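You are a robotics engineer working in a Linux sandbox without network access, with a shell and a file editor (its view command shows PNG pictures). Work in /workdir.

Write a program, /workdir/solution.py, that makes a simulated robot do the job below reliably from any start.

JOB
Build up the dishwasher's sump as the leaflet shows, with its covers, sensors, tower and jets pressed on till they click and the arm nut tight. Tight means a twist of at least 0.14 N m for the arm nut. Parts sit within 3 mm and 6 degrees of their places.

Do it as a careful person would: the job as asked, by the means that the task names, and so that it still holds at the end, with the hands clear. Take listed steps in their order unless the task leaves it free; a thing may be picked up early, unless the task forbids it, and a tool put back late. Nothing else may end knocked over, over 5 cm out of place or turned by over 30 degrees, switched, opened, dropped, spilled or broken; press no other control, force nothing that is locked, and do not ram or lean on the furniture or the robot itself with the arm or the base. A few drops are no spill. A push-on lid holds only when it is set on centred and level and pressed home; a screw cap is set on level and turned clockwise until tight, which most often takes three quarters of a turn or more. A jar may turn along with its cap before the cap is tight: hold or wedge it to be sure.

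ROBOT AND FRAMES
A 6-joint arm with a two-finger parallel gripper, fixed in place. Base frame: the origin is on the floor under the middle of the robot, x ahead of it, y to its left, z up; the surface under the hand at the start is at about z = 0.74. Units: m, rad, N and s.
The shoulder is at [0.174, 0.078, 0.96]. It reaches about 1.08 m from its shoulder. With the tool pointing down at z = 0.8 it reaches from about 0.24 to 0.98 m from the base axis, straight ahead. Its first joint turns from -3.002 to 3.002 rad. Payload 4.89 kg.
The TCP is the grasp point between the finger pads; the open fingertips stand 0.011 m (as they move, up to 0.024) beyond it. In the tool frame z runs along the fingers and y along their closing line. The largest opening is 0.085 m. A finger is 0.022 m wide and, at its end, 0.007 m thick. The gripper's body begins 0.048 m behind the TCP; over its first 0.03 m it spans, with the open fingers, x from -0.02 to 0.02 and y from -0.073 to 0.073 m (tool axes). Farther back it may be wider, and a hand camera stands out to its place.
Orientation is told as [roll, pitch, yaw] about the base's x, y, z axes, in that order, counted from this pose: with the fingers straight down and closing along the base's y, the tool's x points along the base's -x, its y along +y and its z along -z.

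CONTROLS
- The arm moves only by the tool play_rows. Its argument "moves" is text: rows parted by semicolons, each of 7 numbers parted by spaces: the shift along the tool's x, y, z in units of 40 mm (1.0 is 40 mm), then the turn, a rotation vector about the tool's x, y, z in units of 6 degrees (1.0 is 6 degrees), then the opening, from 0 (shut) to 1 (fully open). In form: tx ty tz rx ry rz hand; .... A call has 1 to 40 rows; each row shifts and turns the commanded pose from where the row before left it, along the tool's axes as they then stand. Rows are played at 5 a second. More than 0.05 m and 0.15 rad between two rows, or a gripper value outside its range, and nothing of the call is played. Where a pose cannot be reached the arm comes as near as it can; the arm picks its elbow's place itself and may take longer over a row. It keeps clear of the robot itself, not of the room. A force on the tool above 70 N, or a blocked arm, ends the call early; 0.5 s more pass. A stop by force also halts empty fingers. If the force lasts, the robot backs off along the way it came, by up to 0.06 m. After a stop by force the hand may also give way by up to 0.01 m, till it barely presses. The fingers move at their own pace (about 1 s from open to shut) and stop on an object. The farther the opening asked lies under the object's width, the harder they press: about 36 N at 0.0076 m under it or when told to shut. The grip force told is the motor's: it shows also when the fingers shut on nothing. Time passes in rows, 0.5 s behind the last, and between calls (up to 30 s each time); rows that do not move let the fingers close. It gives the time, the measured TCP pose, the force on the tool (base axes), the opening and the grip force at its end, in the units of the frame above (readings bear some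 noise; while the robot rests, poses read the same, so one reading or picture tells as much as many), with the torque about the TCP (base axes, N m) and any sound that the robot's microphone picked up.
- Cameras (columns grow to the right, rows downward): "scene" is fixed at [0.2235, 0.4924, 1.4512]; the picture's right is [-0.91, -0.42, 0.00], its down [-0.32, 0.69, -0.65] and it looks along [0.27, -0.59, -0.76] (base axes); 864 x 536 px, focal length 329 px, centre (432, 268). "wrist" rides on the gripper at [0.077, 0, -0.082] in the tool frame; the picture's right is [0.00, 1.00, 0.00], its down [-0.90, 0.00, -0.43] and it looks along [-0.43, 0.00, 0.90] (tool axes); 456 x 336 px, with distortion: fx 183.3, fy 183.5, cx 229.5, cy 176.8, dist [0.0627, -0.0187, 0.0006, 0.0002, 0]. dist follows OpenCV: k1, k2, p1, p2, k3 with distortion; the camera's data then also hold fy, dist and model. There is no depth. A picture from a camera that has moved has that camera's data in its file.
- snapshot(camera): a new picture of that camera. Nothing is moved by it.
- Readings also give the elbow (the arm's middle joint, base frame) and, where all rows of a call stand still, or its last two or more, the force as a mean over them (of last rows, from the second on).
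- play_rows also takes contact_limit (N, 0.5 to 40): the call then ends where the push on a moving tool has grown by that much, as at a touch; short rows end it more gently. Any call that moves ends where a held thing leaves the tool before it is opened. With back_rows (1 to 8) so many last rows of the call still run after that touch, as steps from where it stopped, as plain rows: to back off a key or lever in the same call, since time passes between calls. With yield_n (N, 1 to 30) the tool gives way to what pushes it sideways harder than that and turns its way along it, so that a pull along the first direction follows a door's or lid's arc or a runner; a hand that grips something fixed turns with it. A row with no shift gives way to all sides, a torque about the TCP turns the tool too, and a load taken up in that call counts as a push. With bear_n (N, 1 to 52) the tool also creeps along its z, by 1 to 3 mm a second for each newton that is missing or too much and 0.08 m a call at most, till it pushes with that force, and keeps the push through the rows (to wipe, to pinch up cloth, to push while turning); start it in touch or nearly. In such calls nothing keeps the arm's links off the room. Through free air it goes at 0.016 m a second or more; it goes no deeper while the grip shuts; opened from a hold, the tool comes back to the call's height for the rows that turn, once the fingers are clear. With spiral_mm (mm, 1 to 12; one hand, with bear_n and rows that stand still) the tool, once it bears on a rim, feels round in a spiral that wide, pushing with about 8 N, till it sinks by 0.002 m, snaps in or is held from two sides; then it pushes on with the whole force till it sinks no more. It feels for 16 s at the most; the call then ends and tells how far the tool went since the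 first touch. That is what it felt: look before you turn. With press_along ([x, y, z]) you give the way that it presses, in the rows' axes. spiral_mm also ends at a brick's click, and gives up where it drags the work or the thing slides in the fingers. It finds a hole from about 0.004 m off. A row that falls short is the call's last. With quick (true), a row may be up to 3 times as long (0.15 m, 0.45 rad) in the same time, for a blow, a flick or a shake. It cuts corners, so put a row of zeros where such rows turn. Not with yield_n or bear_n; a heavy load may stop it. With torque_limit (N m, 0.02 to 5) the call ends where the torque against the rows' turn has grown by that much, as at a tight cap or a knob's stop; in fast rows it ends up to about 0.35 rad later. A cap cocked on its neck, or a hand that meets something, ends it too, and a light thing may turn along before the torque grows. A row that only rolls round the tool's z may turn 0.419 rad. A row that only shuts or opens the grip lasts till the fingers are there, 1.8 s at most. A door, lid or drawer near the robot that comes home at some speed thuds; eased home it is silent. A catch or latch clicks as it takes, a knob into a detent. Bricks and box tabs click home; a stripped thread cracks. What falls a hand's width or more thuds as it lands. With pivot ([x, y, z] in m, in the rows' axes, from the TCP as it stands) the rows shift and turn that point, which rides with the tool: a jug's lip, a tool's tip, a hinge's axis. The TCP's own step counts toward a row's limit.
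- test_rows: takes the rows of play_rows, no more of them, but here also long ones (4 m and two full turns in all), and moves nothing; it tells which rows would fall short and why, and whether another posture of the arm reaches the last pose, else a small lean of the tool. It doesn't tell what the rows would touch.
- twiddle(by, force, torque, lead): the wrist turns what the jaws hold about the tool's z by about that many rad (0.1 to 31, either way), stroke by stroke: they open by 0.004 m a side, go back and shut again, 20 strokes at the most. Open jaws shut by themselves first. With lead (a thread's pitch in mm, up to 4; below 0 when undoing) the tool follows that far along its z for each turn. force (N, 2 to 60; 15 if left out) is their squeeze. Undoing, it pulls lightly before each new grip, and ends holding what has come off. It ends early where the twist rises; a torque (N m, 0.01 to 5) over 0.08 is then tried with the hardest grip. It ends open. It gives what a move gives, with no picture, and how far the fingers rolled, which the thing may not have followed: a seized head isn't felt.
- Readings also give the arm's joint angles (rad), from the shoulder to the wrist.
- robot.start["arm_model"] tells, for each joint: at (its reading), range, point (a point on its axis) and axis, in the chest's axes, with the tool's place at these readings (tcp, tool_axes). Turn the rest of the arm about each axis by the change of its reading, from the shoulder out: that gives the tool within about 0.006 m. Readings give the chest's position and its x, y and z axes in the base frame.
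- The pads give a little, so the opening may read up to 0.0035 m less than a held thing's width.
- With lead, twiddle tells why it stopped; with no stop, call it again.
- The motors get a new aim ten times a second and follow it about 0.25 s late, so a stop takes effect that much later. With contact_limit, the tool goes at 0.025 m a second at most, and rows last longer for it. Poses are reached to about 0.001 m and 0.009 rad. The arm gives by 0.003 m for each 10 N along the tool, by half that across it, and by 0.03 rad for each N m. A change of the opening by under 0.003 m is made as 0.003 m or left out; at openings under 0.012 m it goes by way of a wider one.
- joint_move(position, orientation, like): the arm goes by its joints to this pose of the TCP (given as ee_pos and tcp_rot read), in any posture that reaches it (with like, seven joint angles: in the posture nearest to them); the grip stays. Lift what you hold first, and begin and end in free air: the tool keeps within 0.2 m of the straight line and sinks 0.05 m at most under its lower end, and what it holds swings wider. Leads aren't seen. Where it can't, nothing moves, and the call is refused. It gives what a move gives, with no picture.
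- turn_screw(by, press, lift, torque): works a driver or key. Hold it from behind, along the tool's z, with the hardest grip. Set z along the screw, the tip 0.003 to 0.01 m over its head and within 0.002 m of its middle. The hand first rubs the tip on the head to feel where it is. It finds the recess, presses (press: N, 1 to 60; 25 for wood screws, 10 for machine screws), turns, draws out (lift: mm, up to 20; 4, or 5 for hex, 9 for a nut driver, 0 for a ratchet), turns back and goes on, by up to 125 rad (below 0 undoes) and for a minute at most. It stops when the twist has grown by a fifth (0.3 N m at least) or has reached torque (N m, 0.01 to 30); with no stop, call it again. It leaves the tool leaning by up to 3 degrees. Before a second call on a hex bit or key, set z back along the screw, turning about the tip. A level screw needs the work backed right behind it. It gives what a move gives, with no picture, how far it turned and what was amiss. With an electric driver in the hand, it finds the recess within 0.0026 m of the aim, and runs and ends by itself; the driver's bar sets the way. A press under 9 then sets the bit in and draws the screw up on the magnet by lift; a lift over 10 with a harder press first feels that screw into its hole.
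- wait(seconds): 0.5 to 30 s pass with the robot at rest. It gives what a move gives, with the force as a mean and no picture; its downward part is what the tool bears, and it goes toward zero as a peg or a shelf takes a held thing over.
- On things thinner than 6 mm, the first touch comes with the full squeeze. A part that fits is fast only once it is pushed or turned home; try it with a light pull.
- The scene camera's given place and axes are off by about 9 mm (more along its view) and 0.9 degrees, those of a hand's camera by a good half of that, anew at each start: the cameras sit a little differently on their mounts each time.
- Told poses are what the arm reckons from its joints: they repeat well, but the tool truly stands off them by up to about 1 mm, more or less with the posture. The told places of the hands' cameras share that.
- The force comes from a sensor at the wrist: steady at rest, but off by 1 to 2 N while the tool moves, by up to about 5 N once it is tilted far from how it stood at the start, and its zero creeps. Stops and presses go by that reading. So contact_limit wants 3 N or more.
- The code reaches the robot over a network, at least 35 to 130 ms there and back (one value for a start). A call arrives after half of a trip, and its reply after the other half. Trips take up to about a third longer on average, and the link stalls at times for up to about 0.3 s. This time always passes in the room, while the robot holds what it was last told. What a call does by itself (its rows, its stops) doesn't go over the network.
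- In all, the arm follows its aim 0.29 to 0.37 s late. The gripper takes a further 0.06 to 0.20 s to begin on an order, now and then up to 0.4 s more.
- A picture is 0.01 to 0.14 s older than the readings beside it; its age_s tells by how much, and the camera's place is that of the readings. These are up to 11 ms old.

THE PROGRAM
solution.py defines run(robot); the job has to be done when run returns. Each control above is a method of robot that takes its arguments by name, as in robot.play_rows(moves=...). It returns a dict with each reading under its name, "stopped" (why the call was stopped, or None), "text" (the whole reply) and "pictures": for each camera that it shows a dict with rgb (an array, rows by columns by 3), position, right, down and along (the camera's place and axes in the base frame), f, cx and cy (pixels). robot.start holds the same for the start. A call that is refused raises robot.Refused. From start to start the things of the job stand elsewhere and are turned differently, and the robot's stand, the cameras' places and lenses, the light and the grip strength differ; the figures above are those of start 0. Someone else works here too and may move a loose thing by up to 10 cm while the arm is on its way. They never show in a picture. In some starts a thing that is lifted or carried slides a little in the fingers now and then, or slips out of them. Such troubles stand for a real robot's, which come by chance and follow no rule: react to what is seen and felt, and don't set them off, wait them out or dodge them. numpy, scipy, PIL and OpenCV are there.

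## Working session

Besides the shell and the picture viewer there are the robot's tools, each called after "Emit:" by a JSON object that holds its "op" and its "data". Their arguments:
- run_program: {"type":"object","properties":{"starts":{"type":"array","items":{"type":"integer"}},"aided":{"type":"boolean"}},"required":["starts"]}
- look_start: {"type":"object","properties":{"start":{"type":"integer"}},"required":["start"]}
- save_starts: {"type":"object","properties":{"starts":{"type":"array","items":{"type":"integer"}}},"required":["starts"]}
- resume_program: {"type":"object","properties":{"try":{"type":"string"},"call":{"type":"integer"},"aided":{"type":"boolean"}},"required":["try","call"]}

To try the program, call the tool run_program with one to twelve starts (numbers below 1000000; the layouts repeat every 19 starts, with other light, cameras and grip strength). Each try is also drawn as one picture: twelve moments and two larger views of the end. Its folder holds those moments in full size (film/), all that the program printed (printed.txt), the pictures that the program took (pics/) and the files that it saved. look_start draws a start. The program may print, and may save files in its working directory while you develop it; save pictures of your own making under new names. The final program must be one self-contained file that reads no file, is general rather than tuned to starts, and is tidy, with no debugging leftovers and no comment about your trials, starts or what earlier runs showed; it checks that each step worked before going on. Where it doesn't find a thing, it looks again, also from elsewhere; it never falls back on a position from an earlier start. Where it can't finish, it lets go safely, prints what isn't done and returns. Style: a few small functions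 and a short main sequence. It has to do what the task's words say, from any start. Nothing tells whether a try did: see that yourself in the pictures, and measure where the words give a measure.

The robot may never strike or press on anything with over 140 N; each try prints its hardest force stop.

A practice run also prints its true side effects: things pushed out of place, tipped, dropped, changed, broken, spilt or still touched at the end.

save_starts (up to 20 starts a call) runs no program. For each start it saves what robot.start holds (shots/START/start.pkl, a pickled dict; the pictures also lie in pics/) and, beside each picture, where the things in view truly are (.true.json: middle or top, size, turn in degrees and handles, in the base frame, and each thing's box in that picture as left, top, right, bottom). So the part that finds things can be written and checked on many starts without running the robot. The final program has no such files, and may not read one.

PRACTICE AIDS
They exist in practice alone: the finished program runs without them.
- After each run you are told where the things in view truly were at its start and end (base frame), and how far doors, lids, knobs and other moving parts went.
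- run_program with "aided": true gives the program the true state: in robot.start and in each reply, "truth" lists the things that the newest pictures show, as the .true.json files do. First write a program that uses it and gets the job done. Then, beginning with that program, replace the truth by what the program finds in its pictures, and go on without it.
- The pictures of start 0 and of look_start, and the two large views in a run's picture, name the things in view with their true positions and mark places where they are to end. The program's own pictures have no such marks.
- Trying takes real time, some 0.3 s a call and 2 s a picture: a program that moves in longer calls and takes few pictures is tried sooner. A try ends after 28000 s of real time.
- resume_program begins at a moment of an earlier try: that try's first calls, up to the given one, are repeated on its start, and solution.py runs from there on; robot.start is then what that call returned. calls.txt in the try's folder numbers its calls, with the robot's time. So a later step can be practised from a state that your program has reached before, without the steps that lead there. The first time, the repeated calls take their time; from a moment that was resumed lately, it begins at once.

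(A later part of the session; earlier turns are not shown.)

```bash
cd /workdir && cat src/1b_parts.py src/2_vision.py
```

```text
# ---------------------------------------------------------------- what the leaflet shows

@dataclass(eq=False)
class Thing:
    name: str
    shape: Shape
    colour: str = None
    seat: tuple = None      # where its foot belongs, in the sump's axes
    entry: float = 0.0      # the height at which its foot meets what guides it there
    band: tuple = None      # the fingers take it between these heights, over this width, this far off its middle
    period: int = 0         # it looks the same after this turn; 0 if it is round
    skews: tuple = None     # the hand's turns against it that give a grip; None for any
    clicks: bool = False
    bare: float = 0.0       # below this height it doesn't have its colour
    propped: float = 0.0    # it may lie this high on a rack
    place: np.ndarray = None
    grip: object = None     # how it is held while it is carried
    fitted: bool = False

    @cached_property
    def inner(self):
        """Points just inside the coloured part of a small thing."""
        points = self.shape.corners[(self.shape.corners[:, 2] >= self.bare) & (self.shape.radius < 30)]
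        return (0.7 * points + 0.3 * points.mean(0))[::1 + len(points) // 30] if len(points) else points


def sump():
    prisms = [(0, 7.5, 0, 0, 0, 135, 102.5), (7.5, 20, 30, 2.3, 1.8, 92, 63.5), (20, 55, 33.9, -76), (20, 39, 32.5),
              (20, 32, 35.7), (20, 40, 18.7, 88, -48), (20, 32, 22.5, 88, -48), (20, 40, 12, 100, 30),
              (20, 32, 16.3, 100, 30), (20, 32, 11.8, 5, -72), (20, 32, 7.8, -60, -72), (20, 55, 3.5, 36, 70)]
    holes = [(20, 55, 29.9, -76), (20, 39, 29.1), (20, 40, 16, 88, -48), (20, 40, 9.5, 100, 30),
             (20, 32, 8.6, 5, -72), (20, 32, 4.7, -60, -72)]
    return Thing("sump", Shape(prisms, holes), "dark", period=360)


def parts():
    """The loose parts in the leaflet's order."""
    blades = [(19, 27.5, 4), (19, 27.5, 0, 0, 0, 13, 1.2), (19, 27.5, 0, 0, 0, 1.2, 13)]
    jet = Shape([(0, 13, 7.5)], [(9, 13, 2.1), (0, 9, 4.3)])
    return [
        Thing("flood float", Shape([(0, 19.3, 20)], [(0, 19.3, 4.5)]), "yellow", (36, 70, 20), 55, (5, 19.3, 40, 0)),
        Thing("drain rotor", Shape([(0, 17, 8), (17, 19, 13.5), *blades]), "white", (88, -48, 20), 40,
              (21.2, 27.5, 26.5, 0), 90, (0, 90, 180, 270), bare=17),
        Thing("check valve", Shape([(0, 26, 8.7)]), "red", (100, 30, 20), 40, (21, 26, 17.4, 0)),
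        Thing("float stop", Shape([(0, 14, 8.3)], [(0, 10, 3.8)]), "white", (36, 70, 45), 55, (3, 14, 16.6, 0), clicks=True),
        Thing("drain cover", Shape([(0, 21, 22.5)], [(0, 18, 19)]), "white", (88, -48, 32), 48, (5, 21, 45, 0), clicks=True),
        Thing("valve cap", Shape([(0, 19.7, 16)], [(0, 17, 12.3)]), "black", (100, 30, 32), 46, (5, 19.7, 32, 0), clicks=True),
        Thing("heat probe", Shape([(0, 10, 4.3), (10, 28, 7)]), "green", (-60, -72, 22.3), 32, (14, 28, 14, 0),
              clicks=True, bare=10),
        Thing("soil sensor", Shape([(0, 11, 8), (11, 27.3, 11.3)], [(27, 27.3, 7)]), "orange", (5, -72, 21), 32,
              (14, 27.3, 22.6, 0), clicks=True),
        Thing("diverter gear", Shape([(0, 9, 9.6)], [(0, 9, 4)]), "black", (0, 0, 20), 41, (2, 9, 19, 0)),
        Thing("diverter disc", Shape([(0, 4, 27.5), (4, 14, 7.8)], [(1, 4, 5.8, 18), (1, 4, 5.8, -11.6, 13.8), (1, 14, 3.3)]),
              "blue", (0, 0, 29), 41, (6, 14, 15.8, 0), 360),
        Thing("spray tower", Shape([(0, 17.5, 36.5), (17.5, 22, 17.2), (22, 56, 12.75), (56, 88.4, 5.75)]), "grey",
              (0, 0, 32), 44, (32, 56, 25.5, 0), clicks=True),
        Thing("fine filter", Shape([(0, 49, 29)], [(2, 49, 25.8)]), "dark", (-76, 0, 20), 55, (37, 49, 58, 0)),
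        Thing("flat screen", Shape([(0, 2, 0, 0, 0, 75, 43), (2, 13, 33.5, -34), (2, 13, 17.2, 42)],
                                   [(1, 13, 30, -34), (1, 13, 13.3, 42)]), "steel", (-42, 0, 55), 121,
              (4, 13, 67, -34), 360, propped=8),
        Thing("coarse filter", Shape([(0, 26, 24), (26, 29, 29), (29, 43.5, 0, 0, 0, 23, 3)], [(28, 29, 22.5)]), "blue",
              (-76, 0, 43), 69, (32, 43.5, 6, 0), 180, (0, 180)),
        Thing("arm bearing", Shape([(0, 6, 12.8)], [(0, 6, 6.3)]), "white", (0, 0, 88), 121, (0.6, 6, 25.6, 0)),
        Thing("spray arm", Shape([(0, 16.3, 21.7), (0, 14, 10, 0, 0, 130, 8, 0.05), (14, 22, 4, 122), (14, 22, 4, -122)],
                                 [(0, 16.3, 6.5)]), "white", (0, 0, 94), 121, (3, 16.3, 43.6, 0), 180, (0, 15, -15, 180, 165, 195)),
        Thing("arm nut", Shape([(0, 15.3, 14.8)], [(0, 12, 6.2)]), "black", (0, 0, 120.5), 121, (3, 15.3, 29.8, 0)),
        Thing("first end jet", jet, "red", (122, 0, 108.3), 116, (3, 13, 15, 0), clicks=True),
        Thing("second end jet", jet, "red", (-122, 0, 108.3), 116, (3, 13, 15, 0), clicks=True),
    ]


def tray():
    return Thing("tray", Shape([(0, 12, 13, 0, 0, 137, 117)], [(4, 12, 10.5, 0, 0, 137, 117)]), "pale blue", period=180)


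def holders():
    """The two sockets that one of the trays has, in that tray's axes."""
    return Thing("holders", Shape([(4, 15, 7.8, -55, -93), (4, 15, 11.8, -55, -35)],
                                  [(4, 15, 4.7, -55, -93), (4, 15, 8.6, -55, -35)]))


def rack():
    """The two rails that the other tray has."""
    return Thing("rack", Shape([(4, 12, 0, 96, y, 51, 3) for y in (10, -90)]))

# ---------------------------------------------------------------- pictures

# Bounds on warmth and on magenta, as shares of the brightness, and on the brightness against the picture's.
COLOURS = {
    "red": ((0.2, 1), (0.17, 1), (0, 9)),
    "orange": ((0.185, 0.5), (-0.07, 0.14), (0, 9)),
    "yellow": ((0.15, 0.5), (-0.4, -0.09), (0, 9)),
    "green": ((-0.2, 0.14), (-1, -0.11), (0, 9)),
    "blue": ((-1, -0.17), (0.02, 1), (0, 9)),
    "pale blue": ((-0.19, -0.05), (-0.05, 0.05), (0.2, 9)),
    "white": ((-0.045, 0.06), (-0.06, 0.05), (0.55, 9)),
    "steel": ((-0.04, 0.09), (-0.06, 0.05), (0.5, 9)),
    "grey": ((-0.055, 0.06), (-0.06, 0.05), (0.4, 1.6)),
    "dark": ((-0.11, 0.06), (-0.06, 0.06), (-1, 0.78)),
    "black": ((-0.07, 0.09), (-0.06, 0.06), (-1, 0.55)),
}


def sample(image, pixels):
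    flat = np.asarray(pixels, np.float32).reshape(-1, pixels.shape[-2], 2)
    values = cv2.remap(image, flat, None, cv2.INTER_LINEAR)
    return values.reshape(pixels.shape[:-1] + image.shape[2:])


class View:
    """A wrist picture, enlarged twice, with its edges and the place that it was taken from."""

    def __init__(self, picture, tool, gap, mount, gain):
        self.lens = np.array([picture["f"], picture["fy"]]) * 2, np.array([picture["cx"], picture["cy"]]) * 2 + 0.5
        self.dist, self.tool = picture["dist"], tool
        self.axes = np.array([picture["right"], picture["down"], picture["along"]]).T
        self.mount(mount)
        self.rgb = cv2.GaussianBlur(cv2.resize(picture["rgb"].astype(np.float32), None, fx=2, fy=2,
                                               interpolation=cv2.INTER_CUBIC), (0, 0), 1.0)
        mixed = cv2.transform(self.rgb, np.array([[0.4, 0.4, 0.3], [0.8, -0.8, 0], [0.5, 0.5, -1.0]], np.float32))
        gx, gy = cv2.Sobel(mixed, -1, 1, 0, scale=0.25), cv2.Sobel(mixed, -1, 0, 1, scale=0.25)
        total = np.ones((1, 3), np.float32)
        xx, xy, yy = (cv2.transform(product, total) for product in (gx * gx, gx * gy, gy * gy))
        self.slope = cv2.merge([xx, xy, yy])
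        power = cv2.magnitude(xx - yy, 2 * xy) + 1e-3
        faint = (1.2 + 0.02 * cv2.blur(np.ascontiguousarray(mixed[..., 0]), (9, 9))) ** 2
        weight = power / ((power + faint) * cv2.dilate(power, np.ones((5, 5))))
        self.lines = cv2.merge([(xx - yy) * weight, 2 * xy * weight])
        self.soft_lines = cv2.GaussianBlur(self.lines, (0, 0), 1.5)
        self.free = np.zeros(self.rgb.shape[:2], np.uint8)
        self.free[5:-30, 5:-5] = 1
        for block in finger_blocks(gap):
            self.cover(carry(tool, block))
        self.balance(gain)

    def balance(self, gain):
        red, green, blue = cv2.split(self.rgb * gain.astype(np.float32))
        light = red + green + blue + 30
        usual = np.percentile(light[self.free > 0][::16], 70)
        self.tones = (red - blue) / light, (red + blue - 2 * green) / light, light / usual
        self.tints = {}

    def tint(self, colour):
        """How well each pixel has the colour, from 0 to 1."""
        if colour not in self.tints:
            inside = [np.minimum(tone - low, high - tone) / soft
                      for tone, (low, high), soft in zip(self.tones, COLOURS[colour], (0.03, 0.03, 0.25))]
            self.tints[colour] = np.clip(np.min(inside, 0) + 0.5, 0, 1).astype(np.float32)
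        return self.tints[colour]

    def mount(self, error):
        """Corrects the camera's place on the hand by a shift and a turn in the tool's axes."""
        self.eye = carry(self.tool, error[:3] + (77, 0, -81.5))
        self.turn = Rotation.from_rotvec(self.tool[:3, :3] @ error[3:], degrees=True).as_matrix() @ self.axes

    def project(self, points):
        local = (points - self.eye) @ self.turn
        flat = local[..., :2] / np.maximum(local[..., 2:], 1)
        k1, k2, p1, p2, _ = self.dist
        square = np.minimum((flat ** 2).sum(-1, keepdims=True), 3)
        bent = flat * (1 + (k1 + k2 * square) * square + 2 * (flat @ (p2, p1))[..., None]) + square * (p2, p1)
        return np.clip(bent * self.lens[0] + self.lens[1], -3e4, 3e4)

    def cover(self, points):
        hull = cv2.convexHull(self.project(points).astype(np.int32))
        cv2.fillConvexPoly(self.free, hull, 0)
        cv2.polylines(self.free, [hull], True, 0, 9)

    def shows(self, points):
        return sample(self.free, self.project(points)) > 0

    def edges(self, shape, place):
        """The shape's edge points in this picture, their pixels and the edges' normals there."""
        points, tangents = shape.edges(carry(np.linalg.inv(place), self.eye))
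        points = carry(place, points)
        pixels = self.project(points)
        along = self.project(points + 0.5 * tangents @ place[:3, :3].T) - pixels
        normals = along[:, ::-1] * (-1, 1) / (np.hypot(*along.T)[:, None] + 1e-9)
        seen = sample(self.free, pixels) > 0
        return points[seen], pixels[seen], normals[seen], len(seen)


def doubled(normals):
    return np.c_[normals[:, 0] ** 2 - normals[:, 1] ** 2, 2 * normals[:, 0] * normals[:, 1]]


def agreement(views, shape, place):
    """How well the shape's edges lie on those of the pictures (0 to 1), and the share of them in sight."""
    total, count, share = 0.0, 0, 0.0
    for view in views:
        points, pixels, normals, of = view.edges(shape, place)
        if len(points):
            total += (sample(view.lines, pixels) * doubled(normals)).sum()
            count, share = count + len(points), max(share, len(points) / of)
    return total / (count + 8), share


def scan(views, thing, place, span, step, axes=np.eye(3)[:2]):
    """The score and the place of the best shift of the thing along the axes, on a grid, by edges and colour."""
    ticks = np.arange(-(span // step), span // step + 1) * step
    shifts = np.stack(np.meshgrid(*[ticks] * len(axes)), -1).reshape(-1, len(axes))
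    total, count, inner = np.zeros(len(shifts)), 0, carry(place, thing.inner)

    def moved(points):
        pixels = view.project(points)
        return pixels + np.tensordot(shifts, np.array([view.project(points + axis) - pixels for axis in axes]), 1)

    for view in views:
        points, _, normals, _ = view.edges(thing.shape, place)
        if len(points):
            few = slice(None, None, 1 + len(points) // 200)
            total += sample(view.soft_lines, moved(points[few])).reshape(len(shifts), -1) @ doubled(normals[few]).ravel()
            count += len(points[few])
            if len(inner):
                total += 0.3 * len(points[few]) * sample(view.tint(thing.colour), moved(inner)).mean(1)
    return total.max() / (count + 8), nudged(place, np.append(shifts[total.argmax()] @ axes, np.zeros(3)))


def edge_offsets(view, pixels, normals, span):
    """For each pixel, the way along its normal to the nearest clear edge, and how much that edge counts."""
    ticks = np.arange(-span - 0.5, span + 0.6, 0.5)
    across = np.c_[normals[:, 0] ** 2, 2 * normals[:, 0] * normals[:, 1], normals[:, 1] ** 2]
    slope = (sample(view.slope, pixels[:, None] + ticks[:, None] * normals[:, None]) * across[:, None]).sum(-1)
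    slope = np.sqrt(np.maximum(slope, 0))
    slope = slope[:, :-2] + 2 * slope[:, 1:-1] + slope[:, 2:]
    before, here, after = slope[:, :-2], slope[:, 1:-1], slope[:, 2:]
    peaks = (here >= before) * (here > after) * np.sqrt(here) * np.exp(-0.5 * (ticks[2:-2] / span) ** 2)
    at = np.arange(len(pixels)), peaks.argmax(1)
    offsets = ticks[2:-2][at[1]] + 0.25 * (after[at] - before[at]) / np.maximum(2 * here[at] - before[at] - after[at], 1e-6)
    offsets = np.clip(offsets, -span, span)
    clear = (sample(view.lines, pixels + offsets[:, None] * normals) * doubled(normals)).sum(1)
    return offsets, np.maximum(clear, 0) ** 2 * (peaks[at] > 0)


def nudged(place, change):
    """The place after a shift (mm) and a turn about its own origin (degrees), both in the table's axes."""
    moved = place.copy()
    moved[:3, :3] = Rotation.from_rotvec(change[3:], degrees=True).as_matrix() @ place[:3, :3]
    moved[:3, 3] += change[:3]
    return moved


def change_between(start, end):
    """The shift and the turn that lead from one frame to the other, in the first one's axes."""
    move = np.linalg.inv(start) @ end
    return np.append(move[:3, 3], Rotation.from_matrix(move[:3, :3]).as_rotvec(degrees=True))


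SLIDE, SLIDE_AND_TURN = np.eye(6)[[0, 1]], np.eye(6)[[0, 1, 5]]


def refine(views, shape, place, ways, mount=None):
    """Fits the shape's edges by moving it in the given ways; with a mount, that is fitted too, in place."""
    for span in (5, 4, 3, 3):
        rates, offsets, weights = [], [], []
        for view in views:
            points, pixels, normals, _ = view.edges(shape, place)
            if len(points) < 4:
                continue
            moved = [view.project(points + way[:3] + np.cross(np.radians(way[3:]), points - place[:3, 3])) for way in ways]
            if mount is not None:
                for way in np.eye(6):
                    view.mount(mount + way)
                    moved.append(view.project(points))
                view.mount(mount)
            rates.append(((np.array(moved) - pixels) * normals).sum(-1).T)
            offset, weight = edge_offsets(view, pixels, normals, span)
            offsets.append(offset)
            weights.append(weight)
        if not rates:
            break
        rates, offsets, weights = np.vstack(rates), np.concatenate(offsets), np.concatenate(weights)
        change = np.zeros(rates.shape[1])
        for _ in range(4):
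            weighted = rates.T * weights / (1 + ((offsets - rates @ change) / (0.3 * span)) ** 2)
            change = np.linalg.solve(weighted @ rates + 0.3 * np.eye(len(change)), weighted @ offsets)
        place = nudged(place, change[:len(ways)] @ ways)
        if mount is not None:
            mount += change[len(ways):]
            for view in views:
                view.mount(mount)
    return place


def turned(place, yaw):
    return nudged(place, np.array([0, 0, 0, 0, 0, yaw], float))


def calibrate(views, thing, guess):
    """The camera's error on its mount and the shape's place, from pictures taken with the hand turned apart."""
    shape = thing.shape
    points, targets = shape.corners[::10], []
    for view in views:
        tries = [scan([view], thing, nudged(guess, np.array([0, 0, z, 0, 0, yaw])), 27, 1.5)
                 for yaw in (-3, -1, 1, 3) for z in (-8, -4, 0, 4, 8)]
        seen = max(tries, key=lambda found: found[0])[1]
        targets.append(view.project(carry(refine([view], shape, refine([view], shape, seen, np.eye(6)), np.eye(6)), points)))

    def misfit(unknown):
        for view in views:
            view.mount(unknown[3:])
        moved = carry(nudged(guess, unknown[:3] @ SLIDE_AND_TURN), points)
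        return np.append([view.project(moved) - target for view, target in zip(views, targets)], unknown[6:] * 3)

    unknown = least_squares(misfit, np.zeros(9), loss="soft_l1").x
    misfit(unknown)
    mount = unknown[3:]
    return refine(views, shape, nudged(guess, unknown[:3] @ SLIDE_AND_TURN), SLIDE_AND_TURN, mount), mount
```

```bash
cd /workdir && cat src/2b_search.py src/3_arm.py
```

```text
# ---------------------------------------------------------------- finding things

def tilt(place):
    return np.degrees(np.arccos(np.clip(place[2, 2], -1, 1)))


def middle(thing, place=None):
    return carry(thing.place if place is None else place, thing.shape.middle)


def top_of(thing):
    return carry(thing.place, thing.shape.corners)[:, 2].max()


def distance(things, points):
    """Distance of each point from the nearest of the things and the table."""
    nearest = points[..., 2]
    for thing in things:
        nearest = np.minimum(nearest, thing.shape.distance(carry(np.linalg.inv(thing.place), points)))
    return nearest


def floor(things, point):
    """The height of the surface that a thing at this point stands on; thin walls don't count."""
    heights = np.arange(0, 130, 0.5)
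    columns = np.array([level(np.tile(point[:2] + shift, (len(heights), 1)), 0) + np.outer(heights, (0, 0, 1))
                        for shift in ((3, 3), (-3, -3), (3, -3), (-3, 3))])
    return ((distance(things, columns) < 0.01) * heights).max(1).min()


def overlaps(thing, place, others):
    """Whether the thing at this place would share its room with one of the others."""
    core = carry(place, thing.shape.middle + 0.5 * (thing.shape.corners[::3] - thing.shape.middle))
    return any((prism_distance(other.shape.prisms, carry(np.linalg.inv(other.place), core)).min(-1) < 0).mean() > 0.2
               for other in others)


def colour_match(views, thing, place):
    """How much more the thing's outline is filled with its colour than what lies round it."""
    inside, outside = [np.zeros(3)], [np.zeros(1)]
    for view in views:
        blocks = [view.project(carry(place, np.vstack([level(rim, bottom), level(rim, top)])))
                  for rim, bottom, top in thing.shape.walls if bottom >= thing.bare]
        pixels = np.vstack(blocks)
        low, high = np.maximum(pixels.min(0) - 8, 0).astype(int), np.maximum(pixels.max(0) + 8, 0).astype(int)
        window = np.s_[low[1]:high[1], low[0]:high[0]]
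        free, tint = view.free[window], view.tint(thing.colour)[window]
        if free.any():
            mask = np.zeros_like(free)
            for block in blocks:
                cv2.fillConvexPoly(mask, cv2.convexHull((block - low).round().astype(np.int32)), 1)
            inside.append(tint[mask * free > 0])
            outside.append(tint[(cv2.dilate(mask, np.ones((13, 13))) - cv2.dilate(mask, np.ones((5, 5)))) * free > 0])
    return np.concatenate(inside).mean() - 0.7 * np.concatenate(outside).mean()


def match(views, thing, place):
    """How well the thing at this place explains the pictures; edges and colour both have to fit."""
    edges, share = agreement(views, thing.shape, place)
    return np.sqrt(max(edges, 0) * max(colour_match(views, thing, place), 0)) * min(1, 2 * share)


def colour_plan(views, colour, grid):
    """How much the points of the grid have the colour in the pictures that show them."""
    pixels = [view.project(grid) for view in views]
    seen = np.array([sample(view.free, at) for view, at in zip(views, pixels)])
    return ((seen * [sample(view.tint(colour), at) for view, at in zip(views, pixels)]).sum(0) + 0.01) / (seen.sum(0) + 0.03)


def proposals(views, thing, box, others, count):
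    """The places in the box (low corner, high corner) where most of the thing's colour is, clear of the others."""
    shape = thing.shape
    step = float(np.clip(shape.radius / 12, 2, 5))
    grid = np.stack(np.meshgrid(*[np.arange(low, high, step) for low, high in zip(*box)], [3]), -1)[:, :, 0]
    plans = [colour_plan(views, thing.colour, grid + (0, 0, z)) for z in (shape.middle[2], shape.height)[:1 + (shape.radius < 30)]]
    for plan, other in product(plans, others):
        rim = cv2.convexHull(((carry(other.place, other.shape.corners)[:, :2] - box[0]) / step).astype(np.int32))
        cv2.fillConvexPoly(plan, rim, 0)
    span = np.arange(-int(shape.radius / step + 5), int(shape.radius / step + 6)) * step
    patch = np.stack(np.meshgrid(span, span, [0]), -1)[:, :, 0]
    tries, scores = list(product(np.arange(0, 180, 4) if shape.radius > 60 else [0], plans)), []
    for yaw, plan in tries:
        off = plan_distance(shape.prisms, carry(frame(yaw=-yaw), patch)[..., None, :2]).min(-1)
        inner, ring = off < 0, (off > step) & (off < 4 * step)
        scores.append(cv2.filter2D(plan, -1, inner / inner.sum() - 0.9 * ring / ring.sum()))
    best, which, found = np.max(scores, 0), np.argmax(scores, 0), []
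    least = max(0.08, 0.3 * best.max())
    while len(found) < count and best.max() > least:
        at = np.unravel_index(best.argmax(), best.shape)
        found.append(frame(*grid[at][:2], 0, tries[which[at]][0]))
        best[np.hypot(*(grid - grid[at])[..., :2].transpose(2, 0, 1)) < np.clip(1.5 * shape.radius, 15, 100)] = 0
    return found


def set_down(thing, point, ground, yaw, pitch=0.0, height=0.0):
    """The thing's place with its middle over the point."""
    place = frame(0, 0, floor(ground, point) + height, yaw, pitch)
    place[:2, 3] = point[:2] - middle(thing, place)[:2]
    return place


def snug(views, thing, places, ground, span):
    """The best fit of the thing near any of the places, at rest on the ground, and its score."""
    step = 1.0 if span < 15 else 2.0
    tries = sorted((scan(views, thing, place, span, step) for place in places), key=lambda found: -found[0])
    fits = []
    for _, place in tries[:2]:
        start = min(places, key=lambda start: np.abs(start - place)[:3, :3].sum())
        sink = floor(ground, middle(thing, place)) - floor(ground, middle(thing, start))
        if sink:
            place = scan(views, thing, nudged(place, np.eye(6)[2] * sink), 6, 1)[1]
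        place = refine(views, thing.shape, place, SLIDE_AND_TURN if thing.period or tilt(place) > 1 else SLIDE)
        fits.append((match(views, thing, place), place))
    return max(fits, key=lambda fit: fit[0])


def in_sight(views, thing, place):
    return [view for view in views if view.shows(carry(place, thing.shape.corners)).mean() > 0.3]


def best_fit(views, thing, guess, ground, span, enough=CLEAR_MATCH):
    """The thing's score and place near the guess: upright if that fits well, else in the best of its rests."""
    point, wide = guess[:3, 3], thing.shape.radius > 60
    sight = in_sight(views, thing, guess)
    yaws = heading(guess) + (np.add.outer((0, 180), (-3, 0, 3)).ravel() if wide else np.arange(0, max(thing.period, 1), 15))
    start = set_down(thing, point, ground, 0)
    fits = [snug(sight, thing, [turned(frame(z=lift) @ start, yaw) for yaw in yaws], ground, span)
            for lift in {0, thing.propped}]
    if thing.seat and max(score for score, _ in fits) < enough:
        for pitch, height in thing.shape.rests():
            start = set_down(thing, point, ground, 0, pitch, height)
            turns = yaws if pitch == 180 else range(0, 360, 15)
            score, place = snug(sight, thing, [frame(*point, yaw) @ frame(*-point) @ start for yaw in turns], ground, span)
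            fits.append((score - (0.1 if pitch == 180 else 0.04), place))
    return max(fits, key=lambda fit: fit[0])


def search(views, thing, box, ground, others):
    """Scores and places, the best first, of what looks like the thing in the box."""
    span = 22 if thing.shape.radius > 28 else 12

    def promise(guess):
        place = set_down(thing, guess[:3, 3], ground, heading(guess))
        return scan(in_sight(views, thing, place), thing, place, span, 2)[0]

    guesses = proposals(views, thing, box, others + ground[:1], 6 if thing.shape.radius > 60 else 16)
    guesses = guesses if thing.shape.radius > 60 else sorted(guesses, key=promise)[-4:]
    fits = [best_fit(views, thing, guess, ground, span) for guess in guesses]
    return sorted((fit for fit in fits if not overlaps(thing, fit[1], others)), key=lambda fit: -fit[0])

# ---------------------------------------------------------------- arm

def posture(pose):
    """How far the arm is stretched (1 is the most that is used), its first and last joint, and its wrist's housings."""
    tool = hand_frame(pose)
    along = tool[:3, 2]
    wrist = tool[:3, 3] - 242 * along - SHOULDER
    first = np.arctan2(wrist[1], wrist[0]) - np.arcsin(134 / np.hypot(*wrist[:2]))
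    side = np.array([-np.sin(first), np.cos(first), 0])
    out = np.array([-along[2] * side[1], along[2] * side[0], along[0] * side[1] - along[1] * side[0]])
    out = out / np.linalg.norm(out) if len(pose) == 5 else np.array([0, 0, -1.0])
    last = np.arctan2(out @ tool[:3, 1], -out @ tool[:3, 0])
    housings = np.array([wrist, wrist - 100 * out, wrist - 100 * out - 134 * side])
    return np.linalg.norm(housings[2]) / 803, np.degrees(first), np.degrees(last), housings + SHOULDER


def fifth_joint(pose):
    return 90.0 if len(pose) == 5 else wrap(pose[3] + pose[5] - posture(pose)[1] - 90)


def reachable(pose):
    stretch, _, last, _ = posture(pose)
    return stretch <= 1 and abs(last) <= 166 and (len(pose) == 5 or 25 < abs(fifth_joint(pose)) < 145)


def within_reach(pose):
    """The pose, drawn towards the robot as far as the arm needs it."""
    pose = np.array(pose, float)
    while posture(pose)[0] > 1.005:
        pose[:2] *= 0.997
    return pose


class Arm:
    def __init__(self, robot):
        self.robot = robot
        self.opening, self.clicked, self.popped = FULL_GAP, False, False
        self.read(robot.start)
        self.aim, self.unloaded = self.tool, self.force

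    def read(self, reply):
        self.tool = np.eye(4)
        self.tool[:3, :3] = Rotation.from_euler("xyz", reply["tcp_rot"]).as_matrix() * (-1, 1, -1)
        self.tool[:3, 3] = np.array(reply["ee_pos"]) * 1000 - TABLE
        self.pose = pose_of(self.tool)
        self.gap = reply["finger_gap"] * 1000
        self.force, self.twist = np.array(reply["force"]), reply["wrist_torque"][2]
        self.joints = np.degrees(reply["joint angles"])
        self.stopped = reply["stopped"]
        heard = reply["text"].partition("heard")[2]
        self.popped |= "pop" in heard
        self.clicked = "snap" in heard or "click" in heard or self.clicked and "pop" not in heard

    def play(self, rows, **options):
        """Plays rows of (shift in mm, turn in degrees, opening in mm); tells whether all were played."""
        gripping = self.gap > self.opening + 1.5
        for batch in (np.array(rows[i:i + 40], float) for i in range(0, len(rows), 40)):
            moves = ";".join(" ".join(f"{value:.5f}" for value in row) for row in batch / (40, 40, 40, 6, 6, 6, FULL_GAP))
            self.read(self.robot.play_rows(moves=moves, **options))
            for row in batch:
                self.aim = self.aim @ nudged(np.eye(4), row[:6])
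            if self.stopped or "bear_n" in options:
                self.aim = self.tool
            if gripping and self.stopped and "left the tool" in self.stopped:
                raise Trouble("it slipped out of the fingers")
            if self.stopped:
                return False
        return True

    def rows_through(self, legs):
        """Rows along straight legs (pose, mm a row), turning the way that the last joint allows."""
        rows, tool, start, roll = [], self.aim, pose_of(self.aim), self.joints[0] - self.joints[-1]
        for pose, step in legs:
            _, first, last, _ = posture(pose)
            way = pose - start
            way[3] = first - last - roll + wrap(way[3] - (first - last - roll))
            count = int(max(1, np.ceil(np.linalg.norm(way[:3]) / step), np.ceil(np.hypot(*way[3:]) / 8.2)))
            for i in range(1, count + 1):
                between = hand_frame(within_reach(start + way * i / count))
                rows.append([*change_between(tool, between), self.opening])
                tool = between
            start, roll = pose, first - last
        return rows

    def move(self, *legs):
        """Moves through free air and comes to rest. The aim is drawn towards the readings, which wander round it."""
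        if not self.play(self.rows_through(legs) + [self.row()]):
            raise Trouble(f"a move ended early: {self.stopped}")
        self.aim = self.aim @ nudged(np.eye(4), 0.3 * change_between(self.aim, self.tool))
        self.unloaded = self.force

    def swing(self, pose):
        """Goes by the joints to the pose; with the hand on its side, the wrist's housings stay on top."""
        _, first, last, _ = posture(pose)
        second, third = self.joints[[1, 3]]
        like = np.radians([first, second, 0, third, second + third - 90 * (len(pose) > 5), fifth_joint(pose), last])
        tool = hand_frame(pose)
        turn = Rotation.from_matrix(tool[:3, :3] * (-1, 1, -1)).as_euler("xyz")
        self.read(self.robot.joint_move(position=((tool[:3, 3] + TABLE) / 1000).tolist(), orientation=turn.tolist(), like=like.tolist()))
        print("  swung", np.degrees(like).round(), self.joints.round(), change_between(tool, self.tool).round(1))  # dev
        self.aim = tool

    def glide(self, pose, step, **options):
        """Goes straight to a pose that is turned as the hand is; tells whether it got there."""
        way = change_between(self.aim, hand_frame(pose))
        count = int(np.linalg.norm(way[:3]) / step) + 1
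        return self.play([[*way / count, self.opening]] * count + [self.row()], **options)

    def row(self, shift=(0, 0, 0), roll=0.0):
        return [*shift @ self.tool[:3, :3], 0, 0, roll, self.opening]

    def feel_down(self, pose, force=5.0):
        """Goes straight over the pose and slowly down to it; tells whether it touched something on the way."""
        legs = [(raised(pose, max(self.pose[2] - 1, pose[2])), 4), (pose, 4)]
        touched = not self.play(self.rows_through(legs), contact_limit=force)
        if touched and "row's line" in self.stopped:
            self.aim = hand_frame(raised(pose, self.pose[2]))
        return touched

    def load(self):
        return self.force - self.unloaded

    def sink(self, depth):
        """The shift that goes this much deeper into a contact without the arm's give pushing it outwards."""
        return -depth * np.array([*0.06 * self.pose[:2] / np.hypot(*self.pose[:2]), 1])

    def bear(self, push, roll=0.0):
        """Takes one step towards pressing straight down with that force."""
        load = self.load()
        shift = load * (GIVE[0], GIVE[0], 0) + self.sink(min(push - load[2], 13) * GIVE[1])
        return self.play([self.row(shift / 3, roll / 3)] * 3)

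    def press(self, push):
        """Presses down until that force is reached or something clicks, then eases off."""
        for _ in range(7):
            if self.clicked or self.load()[2] > push - 3 or not self.bear(push):
                break
        self.ease()

    def ease(self):
        if np.linalg.norm(self.load()) > 5:
            self.bear(2)

    def grip(self, opening):
        self.opening = float(np.clip(opening, 0, FULL_GAP))
        self.play([self.row()])
```

```bash
cd /workdir && cat src/4_plan.py src/5_cell.py
```

```text
# ---------------------------------------------------------------- choosing a grip

@dataclass
class Grip:
    pose: np.ndarray        # of the hand as it shuts
    width: float            # of the part between the fingers
    opening: float          # on the way down
    hold: np.ndarray        # the part's place in the tool frame
    goal: np.ndarray        # where the part is carried to
    home: bool              # whether that is its seat


@lru_cache
def hand_balls(gap):
    """Balls (x, y, z, radius) in the tool frame that fill the hand."""
    balls = [(x, y, -48, 0) for x in (-20, -7, 7, 20) for y in (-20, -7, 7, 20)]
    balls += [(0, 0, -105, 44), (0, 0, -150, 46), (86, 0, -91, 22), (58, 0, -100, 22), (-47, 0, -102, 24)]
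    for i, block in enumerate(finger_blocks(gap)):
        low, high, counts = block[0:4], block[4:8], (9, 3, 11) if i % 3 == 0 else (5, 3, 4)
        for x, y, z in product(*(np.linspace(0, 1, count) for count in counts)):
            balls.append((*np.outer((1 - x, x), (1 - y, y)).ravel() @ (low + z * (high - low)), 1.5 * (i % 3 > 0)))
    return np.array(balls)


def clearance(things, pose, gap):
    """The room between the hand and the things, a little generous from above."""
    balls = hand_balls(gap)
    centres = np.vstack([carry(hand_frame(pose), balls[:, :3]), posture(pose)[3]]) + (0, 0, 1.5)
    radii = np.append(balls[:, 3], (62, 62, 66))
    room = (centres[:, 2] - radii).min()
    for thing in things:
        local = carry(np.linalg.inv(thing.place), centres)
        near = (np.hypot(*local[:, :2].T) - radii < thing.shape.radius + 6) & (local[:, 2] - radii < thing.shape.height + 6)
        if near.any():
            room = min(room, (thing.shape.distance(local[near]) - radii[near]).min())
    return room


def tightness(room):
    return max(0.0, 2.8 - room) ** 2 + 0.3 * max(0.0, 5 - room) + 40 * (room < 0.4)


def cheapest(options, extra):
    """Of options (cost, ...), the least total and its outcome, where extra tells (further cost, outcome) for one."""
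    best = np.inf, None
    for cost, *option in sorted(options, key=lambda option: option[0]):
        if cost >= best[0]:
            break
        more, outcome = extra(*option)
        if cost + more < best[0]:
            best = cost + more, outcome
    return best


def grip_pose(part, yaw, lean, share, offset):
    """The hand's pose with that share of the part's band on the pads, so far off their middle, and the width there."""
    bottom, top, width, aside = part.band
    turn, length = hand_frame((0, 0, 0, yaw, lean))[:3, :3], share * (top - bottom)
    along = abs(turn[:, 2] @ part.place[:3, 2])
    depth = length / 2 * along + 4.5 * (1 - along ** 2)
    centre = carry(part.place, np.array([aside, 0, top - length / 2]))
    if abs(turn[:, 1] @ part.place[:3, 2]) > 0.5:
        span = (carry(part.place, part.shape.corners) - centre) @ turn[:, 1]
        centre, width = centre + turn[:, 1] * (span.max() + span.min()) / 2, np.ptp(span)
    return np.array([*centre - turn @ (offset, 0, finger_reach(width) - depth), yaw, lean]), width


def grip_options(part, arm, avoid):
    """Ways to take the part, as (cost, yaw, lean, share, offset); a lying part may also be taken by its ends."""
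    upright, lying = tilt(part.place) < 20, 20 < tilt(part.place) < 160
    skews = (0, 180) if lying else part.skews or range(0, 360, 15)
    ways = list(product(skews, range(-40, 41, 10) if upright else range(-45, 61, 5))) + [(90, 0), (-90, 0)] * int(lying)
    for (skew, lean), share, offset in product(ways, (1, 0.7, 0.45), (0, 3.5, -3.5, 7, -7)):
        yaw = wrap(skew + heading(part.place) * (lying or bool(part.skews)))
        cost = abs(wrap(yaw - arm.pose[3])) / 90 + abs(yaw) / 180 + abs(offset) * 0.4 + (1 - share) * 6
        cost += max(0.1 * lean, -0.2 * lean) * upright + 6 * sum(abs(wrap(yaw - tried, 180)) < 20 for tried in avoid)
        yield cost, yaw, lean, share, offset


def choose_grip(part, arm, things, goals, avoid):
    """The best way to take the part and set it at one of the goals (cost, place, home), clear of the things."""
    known = {}

    def set_down_cost(pose, gap, goal, home):
        if not reachable(pose) or not -46 < pose[4] < 61:
            return np.inf, None
        key = tuple(pose.round(1))
        if key not in known:
            known[key] = tightness(clearance(things, pose, gap))
        return known[key], (goal, home)

    def grip_cost(yaw, lean, share, offset):
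        pose, width = grip_pose(part, yaw, lean, share, offset)
        narrow, wide = round(width + 6), min(round(width + 13), FULL_GAP)
        if narrow > FULL_GAP or not reachable(pose) or not reachable(raised(pose, pose[2] + 60)):
            return np.inf, None
        tight = tightness(clearance(things + [part], pose, narrow))
        if tight > 40:
            return np.inf, None
        hold, options = np.linalg.inv(hand_frame(pose)) @ part.place, []
        for cost, goal, home in goals:
            tool, screwed = goal @ np.linalg.inv(hold), home and part.name == NUT
            if abs(tool[2, 1]) < 0.02 and not (screwed and (lean or offset)):
                put = pose_of(tool)
                roll = abs(posture(put)[2] + 150) / 30 if screwed else abs(wrap(put[3] - yaw)) / 120 + abs(put[3]) / 240
                options.append((cost + roll, put, narrow, goal, home))
        cost, outcome = cheapest(options, set_down_cost)
        roomy = tightness(clearance(things + [part], pose, wide)) < tight + 1.5
        return tight + cost + 1.5 * (not roomy), outcome and Grip(pose, width, wide if roomy else narrow, hold, *outcome)

    return cheapest(grip_options(part, arm, avoid), grip_cost)[1]


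# ---------------------------------------------------------------- the work place

class Cell:
    """The arm, its camera and what is known of the things on the table."""

    def __init__(self, robot):
        self.robot, self.arm = robot, Arm(robot)
        self.mount, self.gain = np.zeros(6), np.ones(3)
        self.sump, self.parts = sump(), parts()
        self.trays, self.fixtures, self.leaflet, self.held = [], [], None, None
        self.skew = 0.0  # of the spray arm against the sump

    def standing(self, but=None):
        """All that stands on the table at a known place."""
        return [thing for thing in [self.sump, *self.trays, *self.fixtures, *self.parts]
                if thing.place is not None and thing not in (but, self.held)]

    def ground(self):
        return [self.sump, *self.trays, *(part for part in self.parts if part.fitted)]

    def seat_of(self, part, turn=0.0):
        return self.sump.place @ frame(yaw=self.skew * (part.name in JETS)) @ frame(*part.seat, turn)

    def look(self):
        picture = self.robot.snapshot(camera="wrist")["pictures"]["wrist"]
        return View(picture, self.arm.tool, self.arm.gap, self.mount, self.gain)

    def part(self, name):
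        return next(part for part in self.parts if part.name == name)

    def safe_height(self, pose):
        """The height at which the hand and its load pass over all that stands on the way to the pose."""
        arm, load, way = self.arm, self.held, np.linspace(self.arm.pose, pose, 25)
        balls = np.vstack([hand_balls(round(gap))[::2] for gap in (arm.gap, arm.opening)]
                          + ([level(carry(load.grip.hold, load.shape.corners), 0)] if load else []))
        points = np.array([carry(hand_frame((0, 0, 0, 0, lean)), balls[:, :3]) for lean in way[::6, 4]])
        sweep, drop = np.hypot(points[..., 0], points[..., 1]) + balls[:, 3] + 40, balls[:, 3] - points[..., 2]
        height = 32 + drop.max()
        for thing in self.standing():
            corners = carry(thing.place, thing.shape.corners)
            away = np.hypot(*(way[:, :2] - corners.mean(0)[:2]).T).min() - np.hypot(*(corners - corners.mean(0))[:, :2].T).max()
            height = max(height, corners[:, 2].max() + drop[sweep > away].max(initial=-np.inf))
        return height + 12

    def travel(self, pose):
        """Goes to the pose over all that stands by the way; with a load it stays that high above it."""
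        arm, height = self.arm, self.safe_height(pose)
        if not self.held and apart(pose, arm.pose)[[0, 1, 3, 4]].max() < 4:
            return arm.move((pose, SLOW))
        legs = [(raised(arm.pose, min(height, arm.pose[2] + 24)), SLOW), (raised(arm.pose, height), FAST)]
        legs = legs * int(arm.pose[2] < height) + [(raised(pose, max(height, pose[2])), FAST)]
        arm.move(*legs, *[(pose, SLOW)] * int(pose[2] < height and not self.held))

    def look_at(self, x, y, yaw, back):
        """A picture with the fingers pointing at this place from so far, leaning as far as the reach asks."""
        self.arm.opening = FULL_GAP
        poses = [np.array([*carry(frame(x, y, 0, yaw, -lean), np.array([0, 0, back])), yaw, -lean]) for lean in range(0, 31, 5)]
        self.travel(next(filter(reachable, poses), within_reach(poses[-1])))
        return self.look()

    def box(self):
        """The corners of the stretch of table where parts may be."""
        middles = np.array([tray.place[:2, 3] for tray in self.trays])
        return np.array([middles.min(0) - (280, 320), middles.max(0) + (175, 320)])

    def identify(self, views, part, box, least=POOR_MATCH):
        """Gives the part the place in the box that looks most like it; tells whether there is one."""
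        others = [thing for thing in self.standing(part) if thing in self.parts]
        fits = [(score, place) for score, place in search(views, part, box, self.ground(), others)
                if score > least and distance([self.leaflet], middle(part, place) + (0, 0, 20)) > 0]
        part.place = fits[0][1] if fits else None
        print("  identify", part.name, [(round(s, 2), p[:3, 3].round().tolist(), round(tilt(p))) for s, p in fits])  # dev
        return bool(fits)


def find_sump(views, thing, near):
    places = [frame(near[0] + x, near[1] + y, 0, yaw) for x in (-70, 0, 70) for y in (-70, 0, 70) for yaw in range(0, 360, 6)]
    best = max((scan(views, thing, place, 39, 3) for place in places), key=lambda found: found[0])[1]
    return refine(views, thing.shape, best, SLIDE_AND_TURN)


def find_trays(cell):
    """Finds both trays from high up; returns the pictures."""
    views = []
    for x, y in ((600, 220), (560, 0), (560, 440), (450, 220)):
        cell.arm.move((np.array([x, y, 360, 0, -12.0]), FAST))
        views.append(cell.look())
        table = np.median(views[0].rgb[10:150].reshape(-1, 3), 0) / WOOD
        views[-1].balance(table.mean() / table)
        cell.trays = []
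        for _ in range(2):
            fits = search(views, tray(), np.array([(350, -550), (1100, 950)]), [], cell.trays)
            if fits and fits[0][0] > POOR_MATCH:
                cell.trays.append(replace(tray(), place=fits[0][1]))
        if len(cell.trays) == 2:
            return views
    raise Trouble("the trays were not found")


def calibrate_on_sump(cell, guess):
    """Fits the camera's mount and white balance to the sump, from four sides; tells whether the sump was there."""
    views = []
    for x, y, yaw in ((0, 10, 90), (20, 70, 0), (20, -70, 0), (0, -10, -90)):
        cell.arm.move((np.array([guess[0, 3] + x, guess[1, 3] + y, 140, yaw, 0]), FAST))
        views.append(cell.look())
    cell.sump.place, cell.mount = calibrate(views, cell.sump, guess)
    deck = carry(cell.sump.place, level(np.array(list(product(range(-90, 70, 8), (-52, 48, 55, 80)))), 20))
    grey = np.median(np.vstack([sample(view.rgb, view.project(deck))[view.shows(deck)] for view in views]), 0)
    cell.gain = grey.mean() / grey
    print("  calibrated", cell.mount.round(2), cell.sump.place[:2, 3].round(1), heading(cell.sump.place).round(1), [round(agreement([v], cell.sump.shape, cell.sump.place)[0], 2) for v in views])  # dev
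    return min(agreement([view], cell.sump.shape, cell.sump.place)[0] for view in views) > 0.25


def tray_views(cell):
    views, between = [], np.mean([tray.place[:2, 3] for tray in cell.trays], 0)
    for tray in sorted(cell.trays, key=lambda tray: -tray.place[1, 3]):
        x, y = tray.place[:2, 3]
        out = np.sign(y - between[1])
        views += [cell.look_at(x + dx, y + out * dy, 0, 165) for dx, dy in ((-60, -60), (40, 20), (-40, 170))]
    return views


def survey(cell):
    """Finds the trays, the sump, the leaflet and the loose parts."""
    for _ in range(3):
        views = find_trays(cell)
        between = np.mean([tray.place[:2, 3] for tray in cell.trays], 0)
        if calibrate_on_sump(cell, find_sump(views, cell.sump, between - (30, 0))):
            break
    else:
        raise Trouble("the sump was not found")
    wall = Shape([(0, 310, 0, 50, 0, 50, abs(cell.trays[0].place[1, 3] - between[1]))])
    cell.leaflet = Thing("leaflet", wall, place=frame(between[0] + 172, between[1], 0, 0, 15))
    views = tray_views(cell)
    for tray in cell.trays:
        tray.place = refine(views, tray.shape, scan(views, tray, tray.place, 20, 2)[1], SLIDE_AND_TURN)
    sockets, rails = cell.fixtures = holders(), rack()
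    sockets.place, rails.place = max(((turned(one.place, yaw), turned(other.place, yaw + round(heading(one.place) - heading(other.place), -1)))
                                      for one, other in (cell.trays, cell.trays[::-1]) for yaw in (0, 180)),
                                     key=lambda places: agreement(views, sockets.shape, places[0])[0])
    print("  trays", [(t.place[:2, 3].round(1).tolist(), round(heading(t.place), 1)) for t in [*cell.trays, sockets, rails]])  # dev
    identify_all(cell, views)


def identify_all(cell, views):
    """Places first the parts that are plain to see, the large before the small, and then the rest."""
    for least, part in product((0.45, POOR_MATCH), sorted(cell.parts, key=lambda part: -part.shape.radius)):
        if part.place is None:
            cell.identify(views, part, cell.box(), least)
```

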